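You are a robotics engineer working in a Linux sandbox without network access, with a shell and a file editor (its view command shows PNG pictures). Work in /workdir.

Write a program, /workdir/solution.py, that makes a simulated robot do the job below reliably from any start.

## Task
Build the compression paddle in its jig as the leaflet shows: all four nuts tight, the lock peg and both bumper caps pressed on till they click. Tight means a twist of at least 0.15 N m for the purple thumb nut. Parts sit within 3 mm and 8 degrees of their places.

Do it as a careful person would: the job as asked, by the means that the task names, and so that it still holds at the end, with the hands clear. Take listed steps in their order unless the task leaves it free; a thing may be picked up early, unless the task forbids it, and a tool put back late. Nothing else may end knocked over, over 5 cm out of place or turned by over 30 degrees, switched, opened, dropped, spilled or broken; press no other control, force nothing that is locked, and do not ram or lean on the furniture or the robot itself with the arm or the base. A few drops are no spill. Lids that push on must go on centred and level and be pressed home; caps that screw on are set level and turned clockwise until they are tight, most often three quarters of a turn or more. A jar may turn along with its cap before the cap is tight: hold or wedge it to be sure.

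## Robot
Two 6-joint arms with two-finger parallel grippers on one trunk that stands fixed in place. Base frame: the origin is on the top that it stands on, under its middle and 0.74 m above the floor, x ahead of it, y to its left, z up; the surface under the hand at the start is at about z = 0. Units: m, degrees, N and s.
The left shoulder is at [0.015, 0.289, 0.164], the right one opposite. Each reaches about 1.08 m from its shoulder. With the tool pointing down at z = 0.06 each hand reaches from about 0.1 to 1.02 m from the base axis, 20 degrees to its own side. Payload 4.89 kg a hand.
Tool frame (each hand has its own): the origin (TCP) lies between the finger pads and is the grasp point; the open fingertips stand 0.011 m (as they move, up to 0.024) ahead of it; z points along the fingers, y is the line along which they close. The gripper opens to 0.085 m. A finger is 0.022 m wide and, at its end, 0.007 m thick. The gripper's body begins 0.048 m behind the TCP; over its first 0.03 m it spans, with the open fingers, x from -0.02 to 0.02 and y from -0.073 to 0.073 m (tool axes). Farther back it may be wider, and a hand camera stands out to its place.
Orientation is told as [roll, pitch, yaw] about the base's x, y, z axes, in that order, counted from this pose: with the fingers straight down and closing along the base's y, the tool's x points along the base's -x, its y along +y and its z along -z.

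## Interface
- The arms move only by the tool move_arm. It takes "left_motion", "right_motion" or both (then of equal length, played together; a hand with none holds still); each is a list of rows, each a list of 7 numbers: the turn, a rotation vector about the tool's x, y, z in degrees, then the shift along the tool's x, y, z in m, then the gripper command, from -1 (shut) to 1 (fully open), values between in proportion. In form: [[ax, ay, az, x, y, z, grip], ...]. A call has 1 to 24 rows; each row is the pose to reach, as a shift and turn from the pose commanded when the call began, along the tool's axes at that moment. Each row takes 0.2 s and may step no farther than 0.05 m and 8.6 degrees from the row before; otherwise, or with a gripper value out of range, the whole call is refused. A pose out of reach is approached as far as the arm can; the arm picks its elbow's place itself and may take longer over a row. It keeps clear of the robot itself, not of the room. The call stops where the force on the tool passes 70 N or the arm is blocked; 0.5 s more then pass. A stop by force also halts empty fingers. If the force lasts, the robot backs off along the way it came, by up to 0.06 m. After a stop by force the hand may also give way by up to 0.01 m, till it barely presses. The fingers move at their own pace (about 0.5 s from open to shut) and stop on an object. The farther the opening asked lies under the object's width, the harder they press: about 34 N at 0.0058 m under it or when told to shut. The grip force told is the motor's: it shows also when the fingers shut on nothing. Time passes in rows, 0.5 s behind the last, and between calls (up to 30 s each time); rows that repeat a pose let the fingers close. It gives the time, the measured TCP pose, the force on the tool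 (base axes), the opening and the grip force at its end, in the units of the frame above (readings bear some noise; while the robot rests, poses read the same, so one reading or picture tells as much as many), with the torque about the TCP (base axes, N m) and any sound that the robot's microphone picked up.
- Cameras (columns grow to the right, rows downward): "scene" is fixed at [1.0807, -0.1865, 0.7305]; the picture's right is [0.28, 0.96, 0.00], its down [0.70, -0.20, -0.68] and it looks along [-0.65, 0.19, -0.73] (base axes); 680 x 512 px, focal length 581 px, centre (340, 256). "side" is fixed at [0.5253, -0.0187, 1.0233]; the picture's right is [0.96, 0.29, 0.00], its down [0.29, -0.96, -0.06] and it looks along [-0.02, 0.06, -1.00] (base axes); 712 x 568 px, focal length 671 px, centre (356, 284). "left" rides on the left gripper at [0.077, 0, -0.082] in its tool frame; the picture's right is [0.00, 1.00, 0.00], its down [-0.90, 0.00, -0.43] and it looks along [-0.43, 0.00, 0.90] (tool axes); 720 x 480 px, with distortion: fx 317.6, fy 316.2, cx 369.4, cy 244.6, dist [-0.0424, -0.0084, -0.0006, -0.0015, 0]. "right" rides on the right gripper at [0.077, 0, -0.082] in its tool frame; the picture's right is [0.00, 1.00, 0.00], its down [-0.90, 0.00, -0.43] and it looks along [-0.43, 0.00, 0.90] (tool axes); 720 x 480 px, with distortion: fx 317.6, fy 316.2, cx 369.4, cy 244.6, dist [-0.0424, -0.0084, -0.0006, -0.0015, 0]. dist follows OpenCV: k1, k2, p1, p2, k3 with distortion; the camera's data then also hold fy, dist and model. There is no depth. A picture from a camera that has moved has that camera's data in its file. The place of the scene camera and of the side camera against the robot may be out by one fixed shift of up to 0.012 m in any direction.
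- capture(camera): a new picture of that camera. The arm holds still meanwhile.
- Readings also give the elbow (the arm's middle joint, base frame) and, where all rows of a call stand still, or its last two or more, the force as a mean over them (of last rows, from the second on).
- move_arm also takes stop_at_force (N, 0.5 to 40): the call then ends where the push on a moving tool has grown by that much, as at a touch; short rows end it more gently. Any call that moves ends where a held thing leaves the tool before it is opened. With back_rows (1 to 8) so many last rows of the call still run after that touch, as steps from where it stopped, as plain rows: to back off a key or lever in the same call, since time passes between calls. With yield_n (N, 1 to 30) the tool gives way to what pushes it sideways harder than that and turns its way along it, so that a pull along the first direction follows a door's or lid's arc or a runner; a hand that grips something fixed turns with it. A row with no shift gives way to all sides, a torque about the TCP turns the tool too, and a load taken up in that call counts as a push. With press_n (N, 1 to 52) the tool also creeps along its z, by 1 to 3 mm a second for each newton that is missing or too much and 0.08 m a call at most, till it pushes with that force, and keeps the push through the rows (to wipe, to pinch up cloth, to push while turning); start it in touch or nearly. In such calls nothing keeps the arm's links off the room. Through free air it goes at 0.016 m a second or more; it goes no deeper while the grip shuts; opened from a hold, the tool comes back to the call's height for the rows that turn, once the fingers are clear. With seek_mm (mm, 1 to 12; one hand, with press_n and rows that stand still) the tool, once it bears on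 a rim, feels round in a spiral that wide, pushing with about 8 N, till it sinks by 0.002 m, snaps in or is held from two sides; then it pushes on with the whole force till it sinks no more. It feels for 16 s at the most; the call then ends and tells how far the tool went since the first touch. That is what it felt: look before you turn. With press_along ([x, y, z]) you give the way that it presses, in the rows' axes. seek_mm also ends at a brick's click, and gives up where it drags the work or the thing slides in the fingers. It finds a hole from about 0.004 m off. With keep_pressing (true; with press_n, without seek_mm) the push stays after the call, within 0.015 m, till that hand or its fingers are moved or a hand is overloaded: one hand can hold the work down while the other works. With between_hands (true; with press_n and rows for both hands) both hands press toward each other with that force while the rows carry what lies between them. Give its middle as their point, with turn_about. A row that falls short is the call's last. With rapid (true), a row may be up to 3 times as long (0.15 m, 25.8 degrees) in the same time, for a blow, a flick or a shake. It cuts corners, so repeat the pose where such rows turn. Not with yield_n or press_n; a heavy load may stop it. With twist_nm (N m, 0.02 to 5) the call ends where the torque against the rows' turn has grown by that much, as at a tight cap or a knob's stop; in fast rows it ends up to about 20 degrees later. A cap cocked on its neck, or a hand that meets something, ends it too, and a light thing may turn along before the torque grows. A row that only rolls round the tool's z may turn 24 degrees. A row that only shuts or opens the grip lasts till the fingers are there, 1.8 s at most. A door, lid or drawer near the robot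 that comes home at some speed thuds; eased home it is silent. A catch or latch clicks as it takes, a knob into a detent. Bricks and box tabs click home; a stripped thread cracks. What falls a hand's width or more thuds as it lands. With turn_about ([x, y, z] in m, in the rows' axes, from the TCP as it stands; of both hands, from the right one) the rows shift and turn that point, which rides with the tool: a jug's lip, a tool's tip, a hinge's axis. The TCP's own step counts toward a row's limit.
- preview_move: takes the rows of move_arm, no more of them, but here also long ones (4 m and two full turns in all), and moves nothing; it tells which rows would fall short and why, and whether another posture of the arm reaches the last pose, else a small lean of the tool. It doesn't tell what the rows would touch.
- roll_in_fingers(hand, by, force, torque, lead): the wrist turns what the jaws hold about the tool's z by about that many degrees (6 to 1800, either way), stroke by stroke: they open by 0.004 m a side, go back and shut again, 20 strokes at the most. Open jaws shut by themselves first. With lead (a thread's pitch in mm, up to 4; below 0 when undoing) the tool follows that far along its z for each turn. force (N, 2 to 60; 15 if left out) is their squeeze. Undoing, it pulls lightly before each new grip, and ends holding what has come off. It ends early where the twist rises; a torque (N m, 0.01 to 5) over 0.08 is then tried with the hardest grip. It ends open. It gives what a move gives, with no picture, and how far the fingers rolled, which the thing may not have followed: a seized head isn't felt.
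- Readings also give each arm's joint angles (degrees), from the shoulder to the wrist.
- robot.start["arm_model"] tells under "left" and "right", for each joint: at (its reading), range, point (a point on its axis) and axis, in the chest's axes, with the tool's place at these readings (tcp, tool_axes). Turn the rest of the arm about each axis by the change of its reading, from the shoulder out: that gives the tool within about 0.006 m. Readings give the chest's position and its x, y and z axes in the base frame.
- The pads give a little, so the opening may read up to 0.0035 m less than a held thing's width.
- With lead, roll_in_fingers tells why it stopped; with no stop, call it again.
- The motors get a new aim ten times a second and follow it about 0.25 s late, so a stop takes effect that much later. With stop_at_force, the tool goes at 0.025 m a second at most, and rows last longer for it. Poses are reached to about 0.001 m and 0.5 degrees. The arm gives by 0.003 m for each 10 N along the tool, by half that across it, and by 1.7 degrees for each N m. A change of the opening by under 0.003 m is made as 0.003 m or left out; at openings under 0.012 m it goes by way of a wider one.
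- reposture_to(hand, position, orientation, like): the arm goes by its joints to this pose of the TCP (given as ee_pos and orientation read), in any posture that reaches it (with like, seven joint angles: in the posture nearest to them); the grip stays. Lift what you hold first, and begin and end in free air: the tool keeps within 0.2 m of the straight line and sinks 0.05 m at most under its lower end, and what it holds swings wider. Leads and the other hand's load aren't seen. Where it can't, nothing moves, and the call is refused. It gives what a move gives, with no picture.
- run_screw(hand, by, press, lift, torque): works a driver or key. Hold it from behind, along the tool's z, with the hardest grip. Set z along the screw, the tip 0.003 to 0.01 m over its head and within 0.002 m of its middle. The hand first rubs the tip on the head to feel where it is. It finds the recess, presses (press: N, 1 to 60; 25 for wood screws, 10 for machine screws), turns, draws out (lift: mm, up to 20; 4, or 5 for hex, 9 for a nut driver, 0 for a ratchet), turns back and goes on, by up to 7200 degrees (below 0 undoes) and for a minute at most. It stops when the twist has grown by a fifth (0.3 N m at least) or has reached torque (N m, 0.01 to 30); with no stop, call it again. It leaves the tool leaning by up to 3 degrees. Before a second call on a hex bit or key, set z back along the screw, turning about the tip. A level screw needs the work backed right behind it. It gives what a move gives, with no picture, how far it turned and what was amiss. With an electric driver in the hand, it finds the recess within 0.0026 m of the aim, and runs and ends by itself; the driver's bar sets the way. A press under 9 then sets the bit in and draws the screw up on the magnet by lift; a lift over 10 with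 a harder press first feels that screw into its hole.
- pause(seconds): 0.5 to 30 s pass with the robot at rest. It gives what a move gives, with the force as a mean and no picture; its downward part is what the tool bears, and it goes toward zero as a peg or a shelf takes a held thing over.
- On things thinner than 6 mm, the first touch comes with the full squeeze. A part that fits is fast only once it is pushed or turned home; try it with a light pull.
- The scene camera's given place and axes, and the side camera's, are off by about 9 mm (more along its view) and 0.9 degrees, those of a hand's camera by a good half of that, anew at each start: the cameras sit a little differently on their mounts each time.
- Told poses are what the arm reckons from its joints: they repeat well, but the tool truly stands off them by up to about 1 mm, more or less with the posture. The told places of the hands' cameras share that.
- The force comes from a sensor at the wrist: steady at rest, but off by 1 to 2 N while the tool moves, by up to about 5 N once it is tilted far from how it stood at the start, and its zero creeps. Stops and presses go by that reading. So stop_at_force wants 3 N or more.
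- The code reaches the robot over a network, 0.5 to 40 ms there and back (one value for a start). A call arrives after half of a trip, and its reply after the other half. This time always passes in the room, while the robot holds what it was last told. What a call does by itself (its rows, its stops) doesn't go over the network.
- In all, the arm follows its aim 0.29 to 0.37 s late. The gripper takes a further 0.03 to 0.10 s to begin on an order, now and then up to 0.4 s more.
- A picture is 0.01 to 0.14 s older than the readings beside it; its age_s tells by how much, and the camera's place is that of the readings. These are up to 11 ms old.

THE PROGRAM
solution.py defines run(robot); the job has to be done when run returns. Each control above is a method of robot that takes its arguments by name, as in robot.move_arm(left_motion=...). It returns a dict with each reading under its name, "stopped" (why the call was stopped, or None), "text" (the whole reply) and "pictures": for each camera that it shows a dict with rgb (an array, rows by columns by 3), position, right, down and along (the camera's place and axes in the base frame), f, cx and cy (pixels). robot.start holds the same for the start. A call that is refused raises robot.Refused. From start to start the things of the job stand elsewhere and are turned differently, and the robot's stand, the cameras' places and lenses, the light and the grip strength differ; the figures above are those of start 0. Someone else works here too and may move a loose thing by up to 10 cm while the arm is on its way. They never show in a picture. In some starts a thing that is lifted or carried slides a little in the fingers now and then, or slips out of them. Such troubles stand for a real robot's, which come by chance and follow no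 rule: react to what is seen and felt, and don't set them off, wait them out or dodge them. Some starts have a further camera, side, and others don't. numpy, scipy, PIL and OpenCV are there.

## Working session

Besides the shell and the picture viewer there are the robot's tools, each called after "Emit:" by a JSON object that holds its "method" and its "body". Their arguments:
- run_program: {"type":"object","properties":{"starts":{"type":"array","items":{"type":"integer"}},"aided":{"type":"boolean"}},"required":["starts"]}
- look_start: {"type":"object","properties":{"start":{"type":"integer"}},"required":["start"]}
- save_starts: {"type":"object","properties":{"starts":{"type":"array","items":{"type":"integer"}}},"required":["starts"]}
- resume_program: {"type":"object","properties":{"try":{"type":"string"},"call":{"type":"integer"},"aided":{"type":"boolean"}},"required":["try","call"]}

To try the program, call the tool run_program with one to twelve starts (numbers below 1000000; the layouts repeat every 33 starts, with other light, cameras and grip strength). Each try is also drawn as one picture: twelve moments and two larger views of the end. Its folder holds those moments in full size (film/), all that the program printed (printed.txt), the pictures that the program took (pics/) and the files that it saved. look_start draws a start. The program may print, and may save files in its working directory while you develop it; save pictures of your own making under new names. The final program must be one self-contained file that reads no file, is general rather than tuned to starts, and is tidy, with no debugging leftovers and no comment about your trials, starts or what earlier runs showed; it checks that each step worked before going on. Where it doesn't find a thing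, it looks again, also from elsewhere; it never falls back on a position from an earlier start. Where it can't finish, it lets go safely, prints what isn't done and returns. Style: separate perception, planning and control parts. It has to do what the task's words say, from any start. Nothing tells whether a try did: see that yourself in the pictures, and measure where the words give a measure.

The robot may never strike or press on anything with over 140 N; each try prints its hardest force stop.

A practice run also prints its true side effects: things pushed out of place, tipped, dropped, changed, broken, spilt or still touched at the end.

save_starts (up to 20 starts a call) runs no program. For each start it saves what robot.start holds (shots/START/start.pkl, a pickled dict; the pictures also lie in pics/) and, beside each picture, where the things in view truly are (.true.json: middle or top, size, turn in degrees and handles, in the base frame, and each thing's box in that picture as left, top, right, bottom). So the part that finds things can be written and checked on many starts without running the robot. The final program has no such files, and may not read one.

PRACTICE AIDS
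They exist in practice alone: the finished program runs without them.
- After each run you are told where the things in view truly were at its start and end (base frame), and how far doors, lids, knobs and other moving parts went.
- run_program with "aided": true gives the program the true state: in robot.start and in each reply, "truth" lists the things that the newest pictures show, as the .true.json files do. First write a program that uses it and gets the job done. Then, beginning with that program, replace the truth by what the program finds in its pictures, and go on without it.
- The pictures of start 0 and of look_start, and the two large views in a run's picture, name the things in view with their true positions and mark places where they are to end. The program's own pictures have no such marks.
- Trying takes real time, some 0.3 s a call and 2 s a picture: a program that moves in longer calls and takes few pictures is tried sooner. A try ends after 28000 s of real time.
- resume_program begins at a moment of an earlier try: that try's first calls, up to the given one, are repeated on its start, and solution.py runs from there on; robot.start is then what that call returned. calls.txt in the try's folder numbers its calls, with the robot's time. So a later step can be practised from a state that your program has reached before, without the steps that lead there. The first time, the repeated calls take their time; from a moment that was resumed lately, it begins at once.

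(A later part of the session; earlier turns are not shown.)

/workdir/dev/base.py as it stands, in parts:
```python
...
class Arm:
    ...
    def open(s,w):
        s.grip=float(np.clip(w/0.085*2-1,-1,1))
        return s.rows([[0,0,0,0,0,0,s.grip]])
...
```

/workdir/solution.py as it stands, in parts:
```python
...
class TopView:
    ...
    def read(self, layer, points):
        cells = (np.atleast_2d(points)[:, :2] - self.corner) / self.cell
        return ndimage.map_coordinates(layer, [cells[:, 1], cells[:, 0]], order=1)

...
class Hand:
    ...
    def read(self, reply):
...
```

```bash
cd /workdir && cat src/c_view.py src/d_parts.py src/e_fit.py
```

```text
# ---------------------------------------------------------------------------
# Perception: pictures of a hand camera
# ---------------------------------------------------------------------------
def fingertip_reach(opening):
    """How far the fingertips stand ahead of the tool's origin."""
    return float(np.interp(opening, [0.0, 0.02, 0.04, 0.06, 0.085], [0.024, 0.024, 0.0225, 0.0188, 0.011]))


def gripper(opening):
    """The gripper's body and fingers in the tool's frame."""
    gap, ahead = opening / MM / 2, fingertip_reach(opening) / MM
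    boxes = [Box((-20, 20), (-58 - gap / 2.8, 58 + gap / 2.8), (-80, -48)), Box((-38, 38), (-42, 42), (-140, -74))]
    for side in SIDES:
        boxes += [Box((-11, 11), (side * gap, side * (gap + 7.5)), (ahead - 38, ahead)),
                  Box((-14, 14), (side * (gap + 4), side * (gap + 16)), (ahead - 40, ahead - 15)),
                  Box((-20, 20), (side * (gap - 1), side * (gap + 32)), (-56, ahead - 37))]
    return Shape(*(("black", box) for box in boxes))


class Lens:
    """A hand camera's place on its tool and its colour balance; both are measured during the job."""
    NOMINAL = Pose([0.077, 0, -0.082], np.c_[Y_AXIS, unit([-0.9026, 0, -0.4305]), unit([-0.4305, 0, 0.9026])])

    def __init__(self):
        self.mount, self.gain = self.NOMINAL, np.ones(3)


class View:
    """One picture, with the pose of the tool and the opening of its fingers."""

    def __init__(self, picture, tool, opening, lens):
        self.raw, self.tool, self.opening, self.lens = picture["rgb"], tool, opening, lens
        self.focal = np.array([picture["f"], picture.get("fy", picture["f"])])
        self.centre = np.array([picture["cx"], picture["cy"]])
        self.dist = np.asarray(picture.get("dist", np.zeros(5)), float)

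    @property
    def camera(self):
        return self.tool @ self.lens.mount

    def distort(self, x, y):
        k1, k2, p1, p2, k3 = self.dist
        r2 = np.minimum(x * x + y * y, 2.6)
        radial = 1 + r2 * (k1 + r2 * (k2 + r2 * k3))
        return (x * radial + 2 * p1 * x * y + p2 * (r2 + 2 * x * x),
                y * radial + 2 * p2 * x * y + p1 * (r2 + 2 * y * y))

    def project(self, points, camera=None):
        q = (camera or self.camera).local(points)
        depth = np.maximum(q[..., 2], 0.01)
        return np.stack(self.distort(q[..., 0] / depth, q[..., 1] / depth), -1) * self.focal + self.centre

    def ray(self, pixel):
        aim = (np.asarray(pixel, float) - self.centre) / self.focal
        xy = aim.copy()
        for _ in range(12):
            xy += aim - self.distort(*xy)
        return self.camera.R @ np.r_[xy, 1]

    def shows(self, point, border=8):
        hidden = gripper(self.opening).hides(self.tool.local([point]), self.lens.mount.p, 2 * MM)[0]
        return bool(self.contains(self.project(point), border)) and not hidden

    def contains(self, pixels, border=3):
        height, width = self.raw.shape[:2]
        return np.all((pixels > border) & (pixels < np.array([width, height]) - 1 - border), -1)

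    def sample(self, pixels):
        """The balanced colours at these pixels."""
        where = [pixels[..., 1], pixels[..., 0]]
        return np.stack([ndimage.map_coordinates(self.raw[..., c], where, float, order=1, mode="nearest")
                         for c in range(3)], -1) * self.lens.gain

    def silhouette(self, solids, pose):
        """The mask of the pixels that these solids cover."""
        mask = np.zeros(self.raw.shape[:2], np.uint8)
        for solid in solids:
            pixels = np.clip(self.project(pose.at(solid.corners())), -4000, 4000)
            cv2.fillConvexPoly(mask, cv2.convexHull(np.round(pixels * 16).astype(np.int32)), 1, cv2.LINE_8, 4)
        return mask

    def open_area(self, screens=()):
        """The mask of the pixels that show neither the gripper nor one of the screens (shape, pose)."""
        covered = cv2.dilate(self.silhouette(gripper(self.opening).solids, self.tool), np.ones((7, 7), np.uint8))
        for shape, pose in screens:
            covered |= self.silhouette(shape.solids, pose)
        return 1 - covered


class TopView:
    """Pictures laid onto level planes over a square of the bench, as maps of colours."""

    def __init__(self, views, centre, half, cell, screens=()):
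        self.views, self.cell, self.corner = views, cell, np.asarray(centre[:2]) - half
        steps = np.arange(int(2 * half / cell) + 1) * cell
        self.xy = np.stack(np.meshgrid(steps, steps), -1) + self.corner
        self.areas = [view.open_area(screens) for view in views]
        self.planes, self.layers = {}, {}

    def plane(self, z):
        """For each picture, the colours that it shows on the plane and how well it shows them."""
        if z not in self.planes:
            points = np.dstack([self.xy, np.full(self.xy.shape[:2], z)])
            self.planes[z] = []
            for view, area in zip(self.views, self.areas):
                pixels, sight = view.project(points).astype(np.float32), view.camera.p - points
                smooth = cv2.GaussianBlur(view.raw, (0, 0), 0.6)
                weight = (cv2.remap(area, pixels, None, cv2.INTER_NEAREST)
                          * np.maximum(sight[..., 2], 0) ** 2 / (sight ** 2).sum(-1) ** 3)
                self.planes[z].append((cv2.remap(smooth, pixels, None, cv2.INTER_LINEAR), weight.astype(np.float32)))
        return self.planes[z]

    def seen(self, z):
        return (sum(weight for _, weight in self.plane(z)) > 0).astype(np.float32)

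    def layer(self, colour, z):
        """How much each cell has the colour; "bare" is the table or a tray."""
        if colour == "bare":
            return self.layer("table", z) + self.layer("blue", z)
        if (colour, z) not in self.layers:
            total = sum(membership(colour, rgb * view.lens.gain.astype(np.float32)) * weight
                        for view, (rgb, weight) in zip(self.views, self.plane(z)))
            self.layers[colour, z] = total / (sum(weight for _, weight in self.plane(z)) + np.float32(1e-9))
        return self.layers[colour, z]

    def read(self, layer, points):
        cells = (np.atleast_2d(points)[:, :2] - self.corner) / self.cell
        return ndimage.map_coordinates(layer, [cells[:, 1], cells[:, 0]], order=1)

    def mean_over(self, layer, offsets):
        """For each cell, the layer's mean over the points at these offsets from it."""
        cells = np.round(offsets / self.cell).astype(int)
        reach = np.abs(cells).max()
        kernel = np.zeros((2 * reach + 1, 2 * reach + 1), np.float32)
        np.add.at(kernel, (cells[:, 1] + reach, cells[:, 0] + reach), 1 / len(cells))
        return cv2.filter2D(layer, -1, kernel, borderType=cv2.BORDER_CONSTANT)

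    def search(self, pattern, lift=0.0, count=6):
        """The best places of a pattern, as (score, x and y, yaw)."""
        best, best_yaw = np.zeros(self.xy.shape[:2], np.float32), np.zeros(self.xy.shape[:2])
        for yaw in pattern.yaws:
            score = 1.0
            for colour, z, points, zero, one in pattern.zones:
                mean = self.mean_over(self.layer(colour, z * MM + lift), points @ turn(UP, yaw)[:2, :2].T * MM)
                score = score * ramp(mean, zero, one)
            best_yaw[score > best] = yaw
            best = np.maximum(best, score)
        best, found = cv2.GaussianBlur(best, (0, 0), 0.7), []
        while len(found) < count and best.max() > pattern.least:
            cell = np.unravel_index(best.argmax(), best.shape)
            found.append((float(best[cell]), self.xy[cell], float(best_yaw[cell])))
            offsets = (self.xy - self.xy[cell]) @ turn(UP, best_yaw[cell])[:2, :2]
            best[np.all(np.abs(offsets) < np.array(pattern.room) * MM, -1)] = 0
        return found


# ---------------------------------------------------------------------------
# Perception: what the things look like (mm; each stands on z = 0 of its own frame)
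# ---------------------------------------------------------------------------
class Pattern:
    """A thing's look from above.

    Each zone is (colour, height, points, share that scores 0, share that scores 1); the zones' scores multiply.
    `room` holds the half sizes within which no second one is sought, `least` the lowest score of a find.
    """

    def __init__(self, zones, yaws, room, least):
        self.zones, self.yaws, self.room, self.least = zones, yaws, room, least


def patch(x, y, step=1.0):
    return np.array(list(product(*(np.linspace(a, b, int(abs(b - a) / step) + 1) for a, b in (x, y)))))


def ring(inner, outer, y=0.0):
    points = patch((-outer, outer), (-outer, outer))
    return points[(np.hypot(*points.T) >= inner) & (np.hypot(*points.T) <= outer)] + (0, y)


def frame(x, y, width, step=1.0):
    points = patch((-x - width, x + width), (-y - width, y + width), step)
    return points[(np.abs(points[:, 0]) >= x) | (np.abs(points[:, 1]) >= y)]


def mirrored(points):
    return np.r_[points, points * (-1, 1)]


def on_leaflet(x, height):
    """The strip of the leaning sheet that lies at this height."""
    return patch(x, (-height * LEAFLET_SLANT - 2, -height * LEAFLET_SLANT + 2), 2.0)


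TRAY_FLOOR = 4 * MM
TRAY = Shape(("blue", Box((-110, 110), (-140, 140), (0, 12), "skyline", 4.0, 14.0)))
TRAY_RIM = Shape(*(("blue", Box((s * 106, s * 110), (-140, 140), (8, 12))) for s in SIDES),
                 *(("blue", Box((-110, 110), (s * 136, s * 140), (8, 12))) for s in SIDES))
TRAY_PATTERN = Pattern([("blue", 12, frame(96, 126, 10, 2.0), 0.0, 1.0),
                        ("blue", 12, frame(114, 144, 10, 2.0), 0.8, 0.0)], range(0, 180, 3), (150, 180), 0.35)

LEAFLET_LEAN = 26.8
LEAFLET_SLANT = np.tan(np.radians(LEAFLET_LEAN))
SHEET = Shape(("paper", Box((-210, 210), (-297, 0), (-0.5, 0), "top", 5.0, 5.0)), spacing=10.0)
SHEET_ON_LEAFLET = Pose(R=turn(X_AXIS, LEAFLET_LEAN - 90))
LEAFLET_PATTERN = Pattern([("grey", 12, on_leaflet((-205, 205), 12), 0.2, 1.0),
                           ("grey", 60, on_leaflet((-205, 205), 60), 0.2, 1.0),
                           ("bare", 0, patch((-205, 205), (6, 16), 2.0), 0.0, 1.0),
                           ("table", 12, mirrored(on_leaflet((218, 240), 12)), 0.0, 1.0)],
                          range(0, 360, 3), (200, 100), 0.25)


class Kind:
    """A kind of thing; `width` is what the fingers span.

    A kind with a `profile` is round about its z: it has a `radius`, is that thick over the heights of its `waist`,
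    and lies on its side at `lying_tilt`.
    """

    def __init__(self, name, colour, shape, pattern, width, height, two_ended=False, profile=None, lying_tilt=90):
        self.name, self.colour, self.shape, self.pattern = name, colour, shape, pattern
        self.width, self.height, self.two_ended, self.radius = width * MM, height * MM, two_ended, None
        if profile:
            self.radius, self.surface, self.lying_tilt = self.width / 2, turned_surface(profile), lying_tilt
            self.waist = np.linspace(*(z * MM for radius, z in profile if radius == width / 2), 15)


def round_kind(name, colour, radius, height, waist, *rims, two_ended=False):
    shape = Shape((colour, Cylinder(0, 0, radius, waist)), (colour, Cylinder(0, 0, radius - 1, (0, height), "none")),
                  *((colour, rim) for rim in rims))
    profile = [(0, 0), (radius - 1, 0), *((radius, z) for z in waist), (radius - 1, height), (0, height)]
    gap = max(1.5 * radius, 15)
    pattern = Pattern([(colour, 12, ring(0, 0.85 * radius), 0.1, 1.0), (colour, 12, ring(gap, gap + 5), 0.6, 0.0)],
                      [0], (gap, gap), 0.25)
    return Kind(name, colour, shape, pattern, 2 * radius, height, two_ended, profile)


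JIG_FLOOR = 9 * MM
JIG = Kind("jig", "dark", Shape(
    ("dark", Box((-95, 95), (-93, 93), (0, 8.75), "skyline", 3.0, 5.0)),
    ("orange", Rim(0, -43, 44.7, 17, bore=False, spacing=3.0)),
    ("orange", Cylinder(0, -43, 44.7, (9, 17), "none")),
    *(("orange", Box((s * 51, s * 69), y, (9, 35), "none")) for s in SIDES for y in ((-61, -55), (-31, -25))),
    *(("orange", Box((s * 50, s * 82), (30, 84), (9, 19.5), "none")) for s in SIDES), spacing=6.0),
    Pattern([("dark", 9, patch((-85, 85), (-83, 83), 4.0), 0.2, 0.9), ("bare", 9, frame(105, 103, 8, 4.0), 0.0, 1.0),
             ("orange", 17, ring(36, 49, -43), 0.0, 0.4)], range(0, 360, 4), (90, 90), 0.1), 186, 9)

CUP = Kind("cup", "purple", Shape(
    *(("purple", Box((s * 34, s * 70.8), (-10.9, 10.9), (18, 28), "top", 1.2)) for s in SIDES),
    *(("grey", Cylinder(s * 60, 0, 3, (28, 46), "none")) for s in SIDES),
    ("grey", Cylinder(0, 0, 40, (0, 29), "none", open_top=True)),
    ("clear", Rim(0, 0, 20.2, 3.5, spacing=2.0)), ("clear", Rim(0, 0, 18.8, 3.5, bore=False, spacing=2.0))),
    Pattern([("purple", 28, patch((42, 69), (-9, 9)), 0.2, 0.9), ("purple", 28, patch((-69, -42), (-9, 9)), 0.2, 0.9),
             ("purple", 28, ring(0, 32), 0.5, 0.0), ("purple", 28, mirrored(frame(16, 16, 6) + (60, 0)), 0.7, 0.1)],
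            range(0, 180, 3), (90, 60), 0.2), 80, 28)

BLOCK = Kind("block", "grey", Shape(
    ("grey", Box((-75, 75), (-20, 20), (0, 28), "top")),
    *(("grey", Rim(s * 30, 0, 6.45, 28)) for s in SIDES),
    *(("grey", Cylinder(s * 60, 0, 3, (28, 46), "none")) for s in SIDES),
    ("grey", Cylinder(0, 0, 4, (28, 36), "none"))),
    Pattern([("grey", 28, patch((-73, 73), (-18, 18), 2.0), 0.5, 1.0), ("grey", 28, frame(79, 24, 8, 2.0), 0.7, 0.0),
             ("bare", 14, frame(88, 33, 8, 2.0), 0.0, 0.6)], range(0, 180, 3), (90, 35), 0.2), 40, 28)

ARM_HOLES, ARM_POST = (64.75, -35.25), -68.75
ARM = Kind("side arm", "grey", Shape(
    ("grey", Box((-78.9, 78.9), (-9.05, 9.05), (0, 12), "top", 1.5)),
    *(("grey", Rim(x, 0, 3.7, 12, spacing=0.7)) for x in ARM_HOLES),
    ("grey", Cylinder(ARM_POST, 0, 4, (12, 20), "none"))),
    Pattern([("grey", 12, patch((-77, 77), (-7, 7)), 0.3, 1.0), ("grey", 12, frame(82, 12, 6), 0.5, 0.0),
             ("grey", 12, patch((83, 91), (-7, 7)), 1.3, 0.0), ("grey", 12, patch((-91, -83), (-7, 7)), 1.3, 0.0),
             ("bare", 6, frame(85, 15, 6), 0.0, 0.6)], range(0, 180, 2), (100, 15), 0.15), 18, 12, two_ended=True)

NUT = round_kind("nut", "purple", 12, 14, (0.3, 13.3), Rim(0, 0, 3.2, 14, spacing=0.7))
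CAP = round_kind("cap", "teal", 8.5, 14, (0, 12.8), two_ended=True)
RED_PIN = round_kind("red pin", "red", 6, 24, (1.1, 22.8))
YELLOW_PIN = round_kind("yellow pin", "yellow", 6, 24, (1.1, 22.8))

PEG_BORE = 4.1 * MM
PEG = Kind("lock peg", "grey", Shape(
    ("steel", Cylinder(0, 0, 9, (0, 14.5))), ("steel", Cylinder(0, 0, 5, (14.5, 21.5), "sides")),
    ("steel", Cylinder(0, 0, 8, (21.5, 27.3))), ("steel", Cylinder(0, 0, 5.1, (27.3, 30), "top", 0.6))),
    Pattern([("grey", 18, ring(0, 8), 0.05, 0.6), ("grey", 18, ring(22, 27), 0.7, 0.1)], [0], (20, 20), 0.25),
    18, 30, two_ended=True, lying_tilt=94,
    profile=[(0, 0), (9, 0), (9, 14.5), (5, 14.5), (5, 21.5), (8, 21.5), (8, 27.5), (5.3, 30), (0, 30)])

DECKS = {JIG: JIG_FLOOR, CUP: 3.5 * MM, BLOCK: 28 * MM, ARM: 12 * MM}  # where a thing dropped on these comes to rest
PARTS = {CUP: 1, BLOCK: 1, ARM: 2, NUT: 4, CAP: 2, RED_PIN: 1, YELLOW_PIN: 1, PEG: 1}


# ---------------------------------------------------------------------------
# Perception: fitting a shape's edges to pictures
# ---------------------------------------------------------------------------
class Matches:
    """Model points (in the thing's frame) with the picture's edge found for each."""

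    def __init__(self, view, points, pixels, normals, weights, looked_for):
        self.view, self.points, self.pixels, self.normals = view, points, pixels, normals
        self.weights, self.looked_for = weights, looked_for

    def misfit(self, pose, camera=None):
        return ((self.view.project(pose.at(self.points), camera) - self.pixels) * self.normals).sum(1)


def edges_in_sight(view, shape, pose, border, screens):
    eye = view.camera.p
    edges, colours = shape.visible_edges(pose.local(eye))
    world = pose.at(edges.point)
    clear = view.contains(view.project(world), border)
    for screen, place in [(gripper(view.opening), view.tool), *screens]:
        clear &= ~screen.hides(place.local(world + 1.5 * MM * unit(eye - world)), place.local(eye), 0.7 * MM)
    return edges[clear], colours[clear]


def match_edges(view, shape, pose, reach, screens=()):
    """Look across each visible edge of the shape, up to `reach` pixels, for the colour step that ends its face."""
    edges, colours = edges_in_sight(view, shape, pose, reach + 4, screens)
    pixels = view.project(pose.at(edges.point))
    if not len(pixels):
        return Matches(view, edges.point, pixels, pixels, np.zeros(0), 0)
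    tangent = unit(view.project(pose.at(edges.point + 1e-4 * edges.along)) - pixels + 1e-12)
    normal = np.c_[-tangent[:, 1], tangent[:, 0]]
    outward = view.project(pose.at(edges.point + 1e-4 * edges.out)) - pixels
    normal *= np.where((normal * outward).sum(1) < 0, -1, 1)[:, None]

    step, pad = 0.5, 5
    offsets = np.arange(-int(reach / step) - pad, int(reach / step) + pad + 1) * step
    line = pixels[:, None] + offsets[None, :, None] * normal[:, None]
    profile = sum(view.sample(line + k * tangent[:, None]) for k in (-0.8, 0, 0.8)) / 3
    slope = ndimage.gaussian_filter1d(profile, 1.2, axis=1, order=1, mode="nearest") / step
    luma = slope @ LUMA
    strength = np.sqrt(luma ** 2 + 0.35 * ((slope - luma[..., None]) ** 2).sum(-1))
    inner, outer = profile[:, 1:-2 * pad + 1], profile[:, 2 * pad - 1:-1]
    belief = np.zeros(inner.shape[:2])
    for colour in set(colours):
        belief[colours == colour] = edge_belief(colour, inner[colours == colour], outer[colours == colour])
    before, here, after = (strength[:, pad + k:strength.shape[1] - pad + k] for k in (-1, 0, 1))
    score = (here >= before) * (here > after) * belief * here / (here + 8.0) * (here > 1.5)
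    score *= np.exp(-0.5 * (offsets[pad:-pad] / (0.8 * reach)) ** 2)
    rows, best = np.arange(len(score)), score.argmax(1)
    a, b, c = before[rows, best], here[rows, best], after[rows, best]
    shift = offsets[pad:-pad][best] + step * 0.5 * (a - c) / np.minimum(a - 2 * b + c, -1e-6)
    found = score[rows, best] > 0.05
    weights = belief[rows, best] * b / (b + 5.0)
    return Matches(view, edges.point[found], (pixels + shift[:, None] * normal)[found], normal[found],
                   weights[found], len(pixels))


def improve(misfit, unknowns, freedom, weights, reach):
    """Robust Gauss-Newton steps; `freedom` tells how far from zero each unknown may be."""
    residual = misfit(unknowns)
    jacobian = np.stack([(misfit(unknowns + 1e-6 * e) - residual) / 1e-6 for e in np.eye(len(unknowns))], 1)
    step = np.zeros(len(unknowns))
    for scale in np.geomspace(reach, max(0.7, reach / 3), 6):
        left = residual + jacobian @ step
        w = weights / (1 + (left / scale) ** 2) ** 2
        normal = jacobian.T @ (jacobian * w[:, None]) + np.diag(freedom ** -2)
        step -= np.linalg.solve(normal, jacobian.T @ (w * left) + (unknowns + step) * freedom ** -2)
    return unknowns + step


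class Fit:
    """A fitted pose, with the number and the share of the looked-for edge points that agree with it."""

    def __init__(self, pose, agreeing, looked_for):
        self.pose, self.agreeing, self.share = pose, agreeing, agreeing / max(looked_for, 1)


def freedom_of(x=0.0, y=0.0, z=0.0, roll=0.0, pitch=0.0, yaw=0.0):
    """How far a pose may shift (mm) and turn (degrees) in a fit."""
    return np.r_[np.array([x, y, z]) * MM, np.radians([roll, pitch, yaw])] + 1e-7


ON_SURFACE = freedom_of(x=20, y=20, yaw=15)


def fit_pose(views, shape, start, freedom=ON_SURFACE, axes=np.eye(3), reaches=(8, 5, 3, 2), screens=(), pivot=None):
    """Refine a pose by its edges, shifting it along the given axes and turning it about the pivot."""
    pivot = start.p if pivot is None else pivot

    def placed(step):
        R = Rotation.from_rotvec(axes @ step[3:]).as_matrix()
        return Pose(pivot + axes @ step[:3] + R @ (start.p - pivot), R @ start.R)

    def misfit(step):
        return np.concatenate([m.misfit(placed(step)) for m in matches])

    total = np.zeros(6)
    for reach in reaches:
        matches = [match_edges(view, shape, placed(total), reach, screens) for view in views]
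        weights = np.concatenate([m.weights for m in matches])
        if len(weights) < 8:
            return Fit(start, 0, 1)
        total = improve(misfit, total, freedom, weights, reach)
    agreeing = int(((np.abs(misfit(total)) < 1.0) & (weights > 0.15)).sum())
    return Fit(placed(total), agreeing, sum(m.looked_for for m in matches))


def calibrate(views, jig, screens=()):
    """Find the camera's true place on its tool, and the jig's pose, from pictures of the jig taken from all sides."""
    lens = views[0].lens
    freedom = np.r_[freedom_of(5, 5, 5, 1, 1, 1), freedom_of(x=20, y=20, yaw=5)]

    def misfit(step):
        mount, place = lens.NOMINAL.nudged(step[:6]), jig.nudged(step[6:])
        return np.concatenate([m.misfit(place, m.view.tool @ mount) for m in matches])

    total = np.zeros(12)
    rough = [fit_pose([view], JIG.shape, jig, freedom_of(20, 20, 10, yaw=5), reaches=(20, 12, 6, 3), screens=screens)
             for view in views]
    matches = [match_edges(view, JIG.shape, fit.pose, 2, screens) for view, fit in zip(views, rough)]
    for reach in (20, 6, 4, 2, 2):
        total = improve(misfit, total, freedom, np.concatenate([m.weights for m in matches]), reach)
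        lens.mount = lens.NOMINAL.nudged(total[:6])
        matches = [match_edges(view, JIG.shape, jig.nudged(total[6:]), max(2, reach / 2), screens) for view in views]
    return Fit(jig.nudged(total[6:]), int((np.abs(misfit(total)) < 1.0).sum()), sum(m.looked_for for m in matches))


class Blob:
    """The patch of a round part's own colour near a point, in a window of half pixels.

    The steel peg has no colour of its own: it shows that of the bench, except where it mirrors the room above.
    """

    def __init__(self, view, kind, point):
        self.view, self.kind = view, kind
        size = int(0.03 * view.focal[0] / np.linalg.norm(view.camera.p - point))
        self.corner = np.round(view.project(point)) - size
        pixels = np.stack(np.meshgrid(*[np.arange(0, 2 * size, 0.5)] * 2), -1) + self.corner
        rgb = view.sample(pixels)
        if kind is PEG:
            own = 1 - sum(membership(name, rgb) for name in ("table", *HUES))
        else:
            own = membership(kind.colour, rgb)
        in_sight = ndimage.map_coordinates(view.open_area(), [pixels[..., 1], pixels[..., 0]], order=0)
        seen = ndimage.binary_opening(own * in_sight > 0.5, iterations=2)
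        labels, _ = ndimage.label(ndimage.binary_dilation(seen, iterations=max(1, size // (6 if kind is PEG else 12))))
        central = labels[seen & (np.linalg.norm(pixels - self.corner - size, axis=-1) < 0.4 * size)]
        self.mask = ndimage.binary_fill_holes(seen & (labels == np.bincount(central, minlength=1).argmax()))
        self.sight = view.ray(pixels[self.mask].mean(0) if self.mask.any() else self.corner + size)

    def at_height(self, z):
        """The point at this height that is seen in the patch's middle."""
        eye = self.view.camera.p
        return eye + self.sight * (z - eye[2]) / self.sight[2]

    def expected(self, pose):
        """The points of the part that belong to its patch, and the pixels that each stands for."""
        points, normals, areas = self.kind.surface
        eye = pose.local(self.view.camera.p)
        sight = unit(eye - points)
        facing = (normals * sight).sum(1)
        shown = facing > 0
        if self.kind is PEG:
            bore = (points[:, 2] < MM) & (np.hypot(points[:, 0], points[:, 1]) < PEG_BORE)
            shown &= bore | ((2 * facing[:, None] * normals - sight) @ pose.R[2] > -0.15)
            shown &= ~PEG.shape.hides(points + 0.3 * MM * normals, eye)
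        world = pose.at(points[shown])
        depth = self.view.camera.local(world)[:, 2]
        scale = self.view.focal.prod() * np.linalg.norm(world - self.view.camera.p, axis=1) / depth ** 3
        return world, (areas[:, 0] * facing)[shown] * scale

    def match(self, pose):
        """Slide a pose level onto the patch; the fit's share is the overlap of the two."""
        world, areas = self.expected(pose)
        middle = np.average(world, 0, areas)
        shift = self.at_height(middle[2]) - middle
        cells = 2 * (self.view.project(world + shift) - self.corner)
        common = areas @ ndimage.map_coordinates(self.mask, cells.T[::-1], float, order=1)
        return Fit(pose.shifted(shift), common, areas.sum() + self.mask.sum() / 4 - common)
```

```bash
cd /workdir && cat src/*.py > solution.py && python3 -c "compile(open('solution.py').read(),'s','exec')" && awk 'length>120' solution.py | wc -l && wc -l solution.py && (python3 -m pyflakes solution.py 2>&1 | head) ; md5sum solution.py
```

```text
0
2097 solution.py
python3.13: No module named pyflakes
6995c39d3256afbe9acb1ec130799a62  solution.py
```

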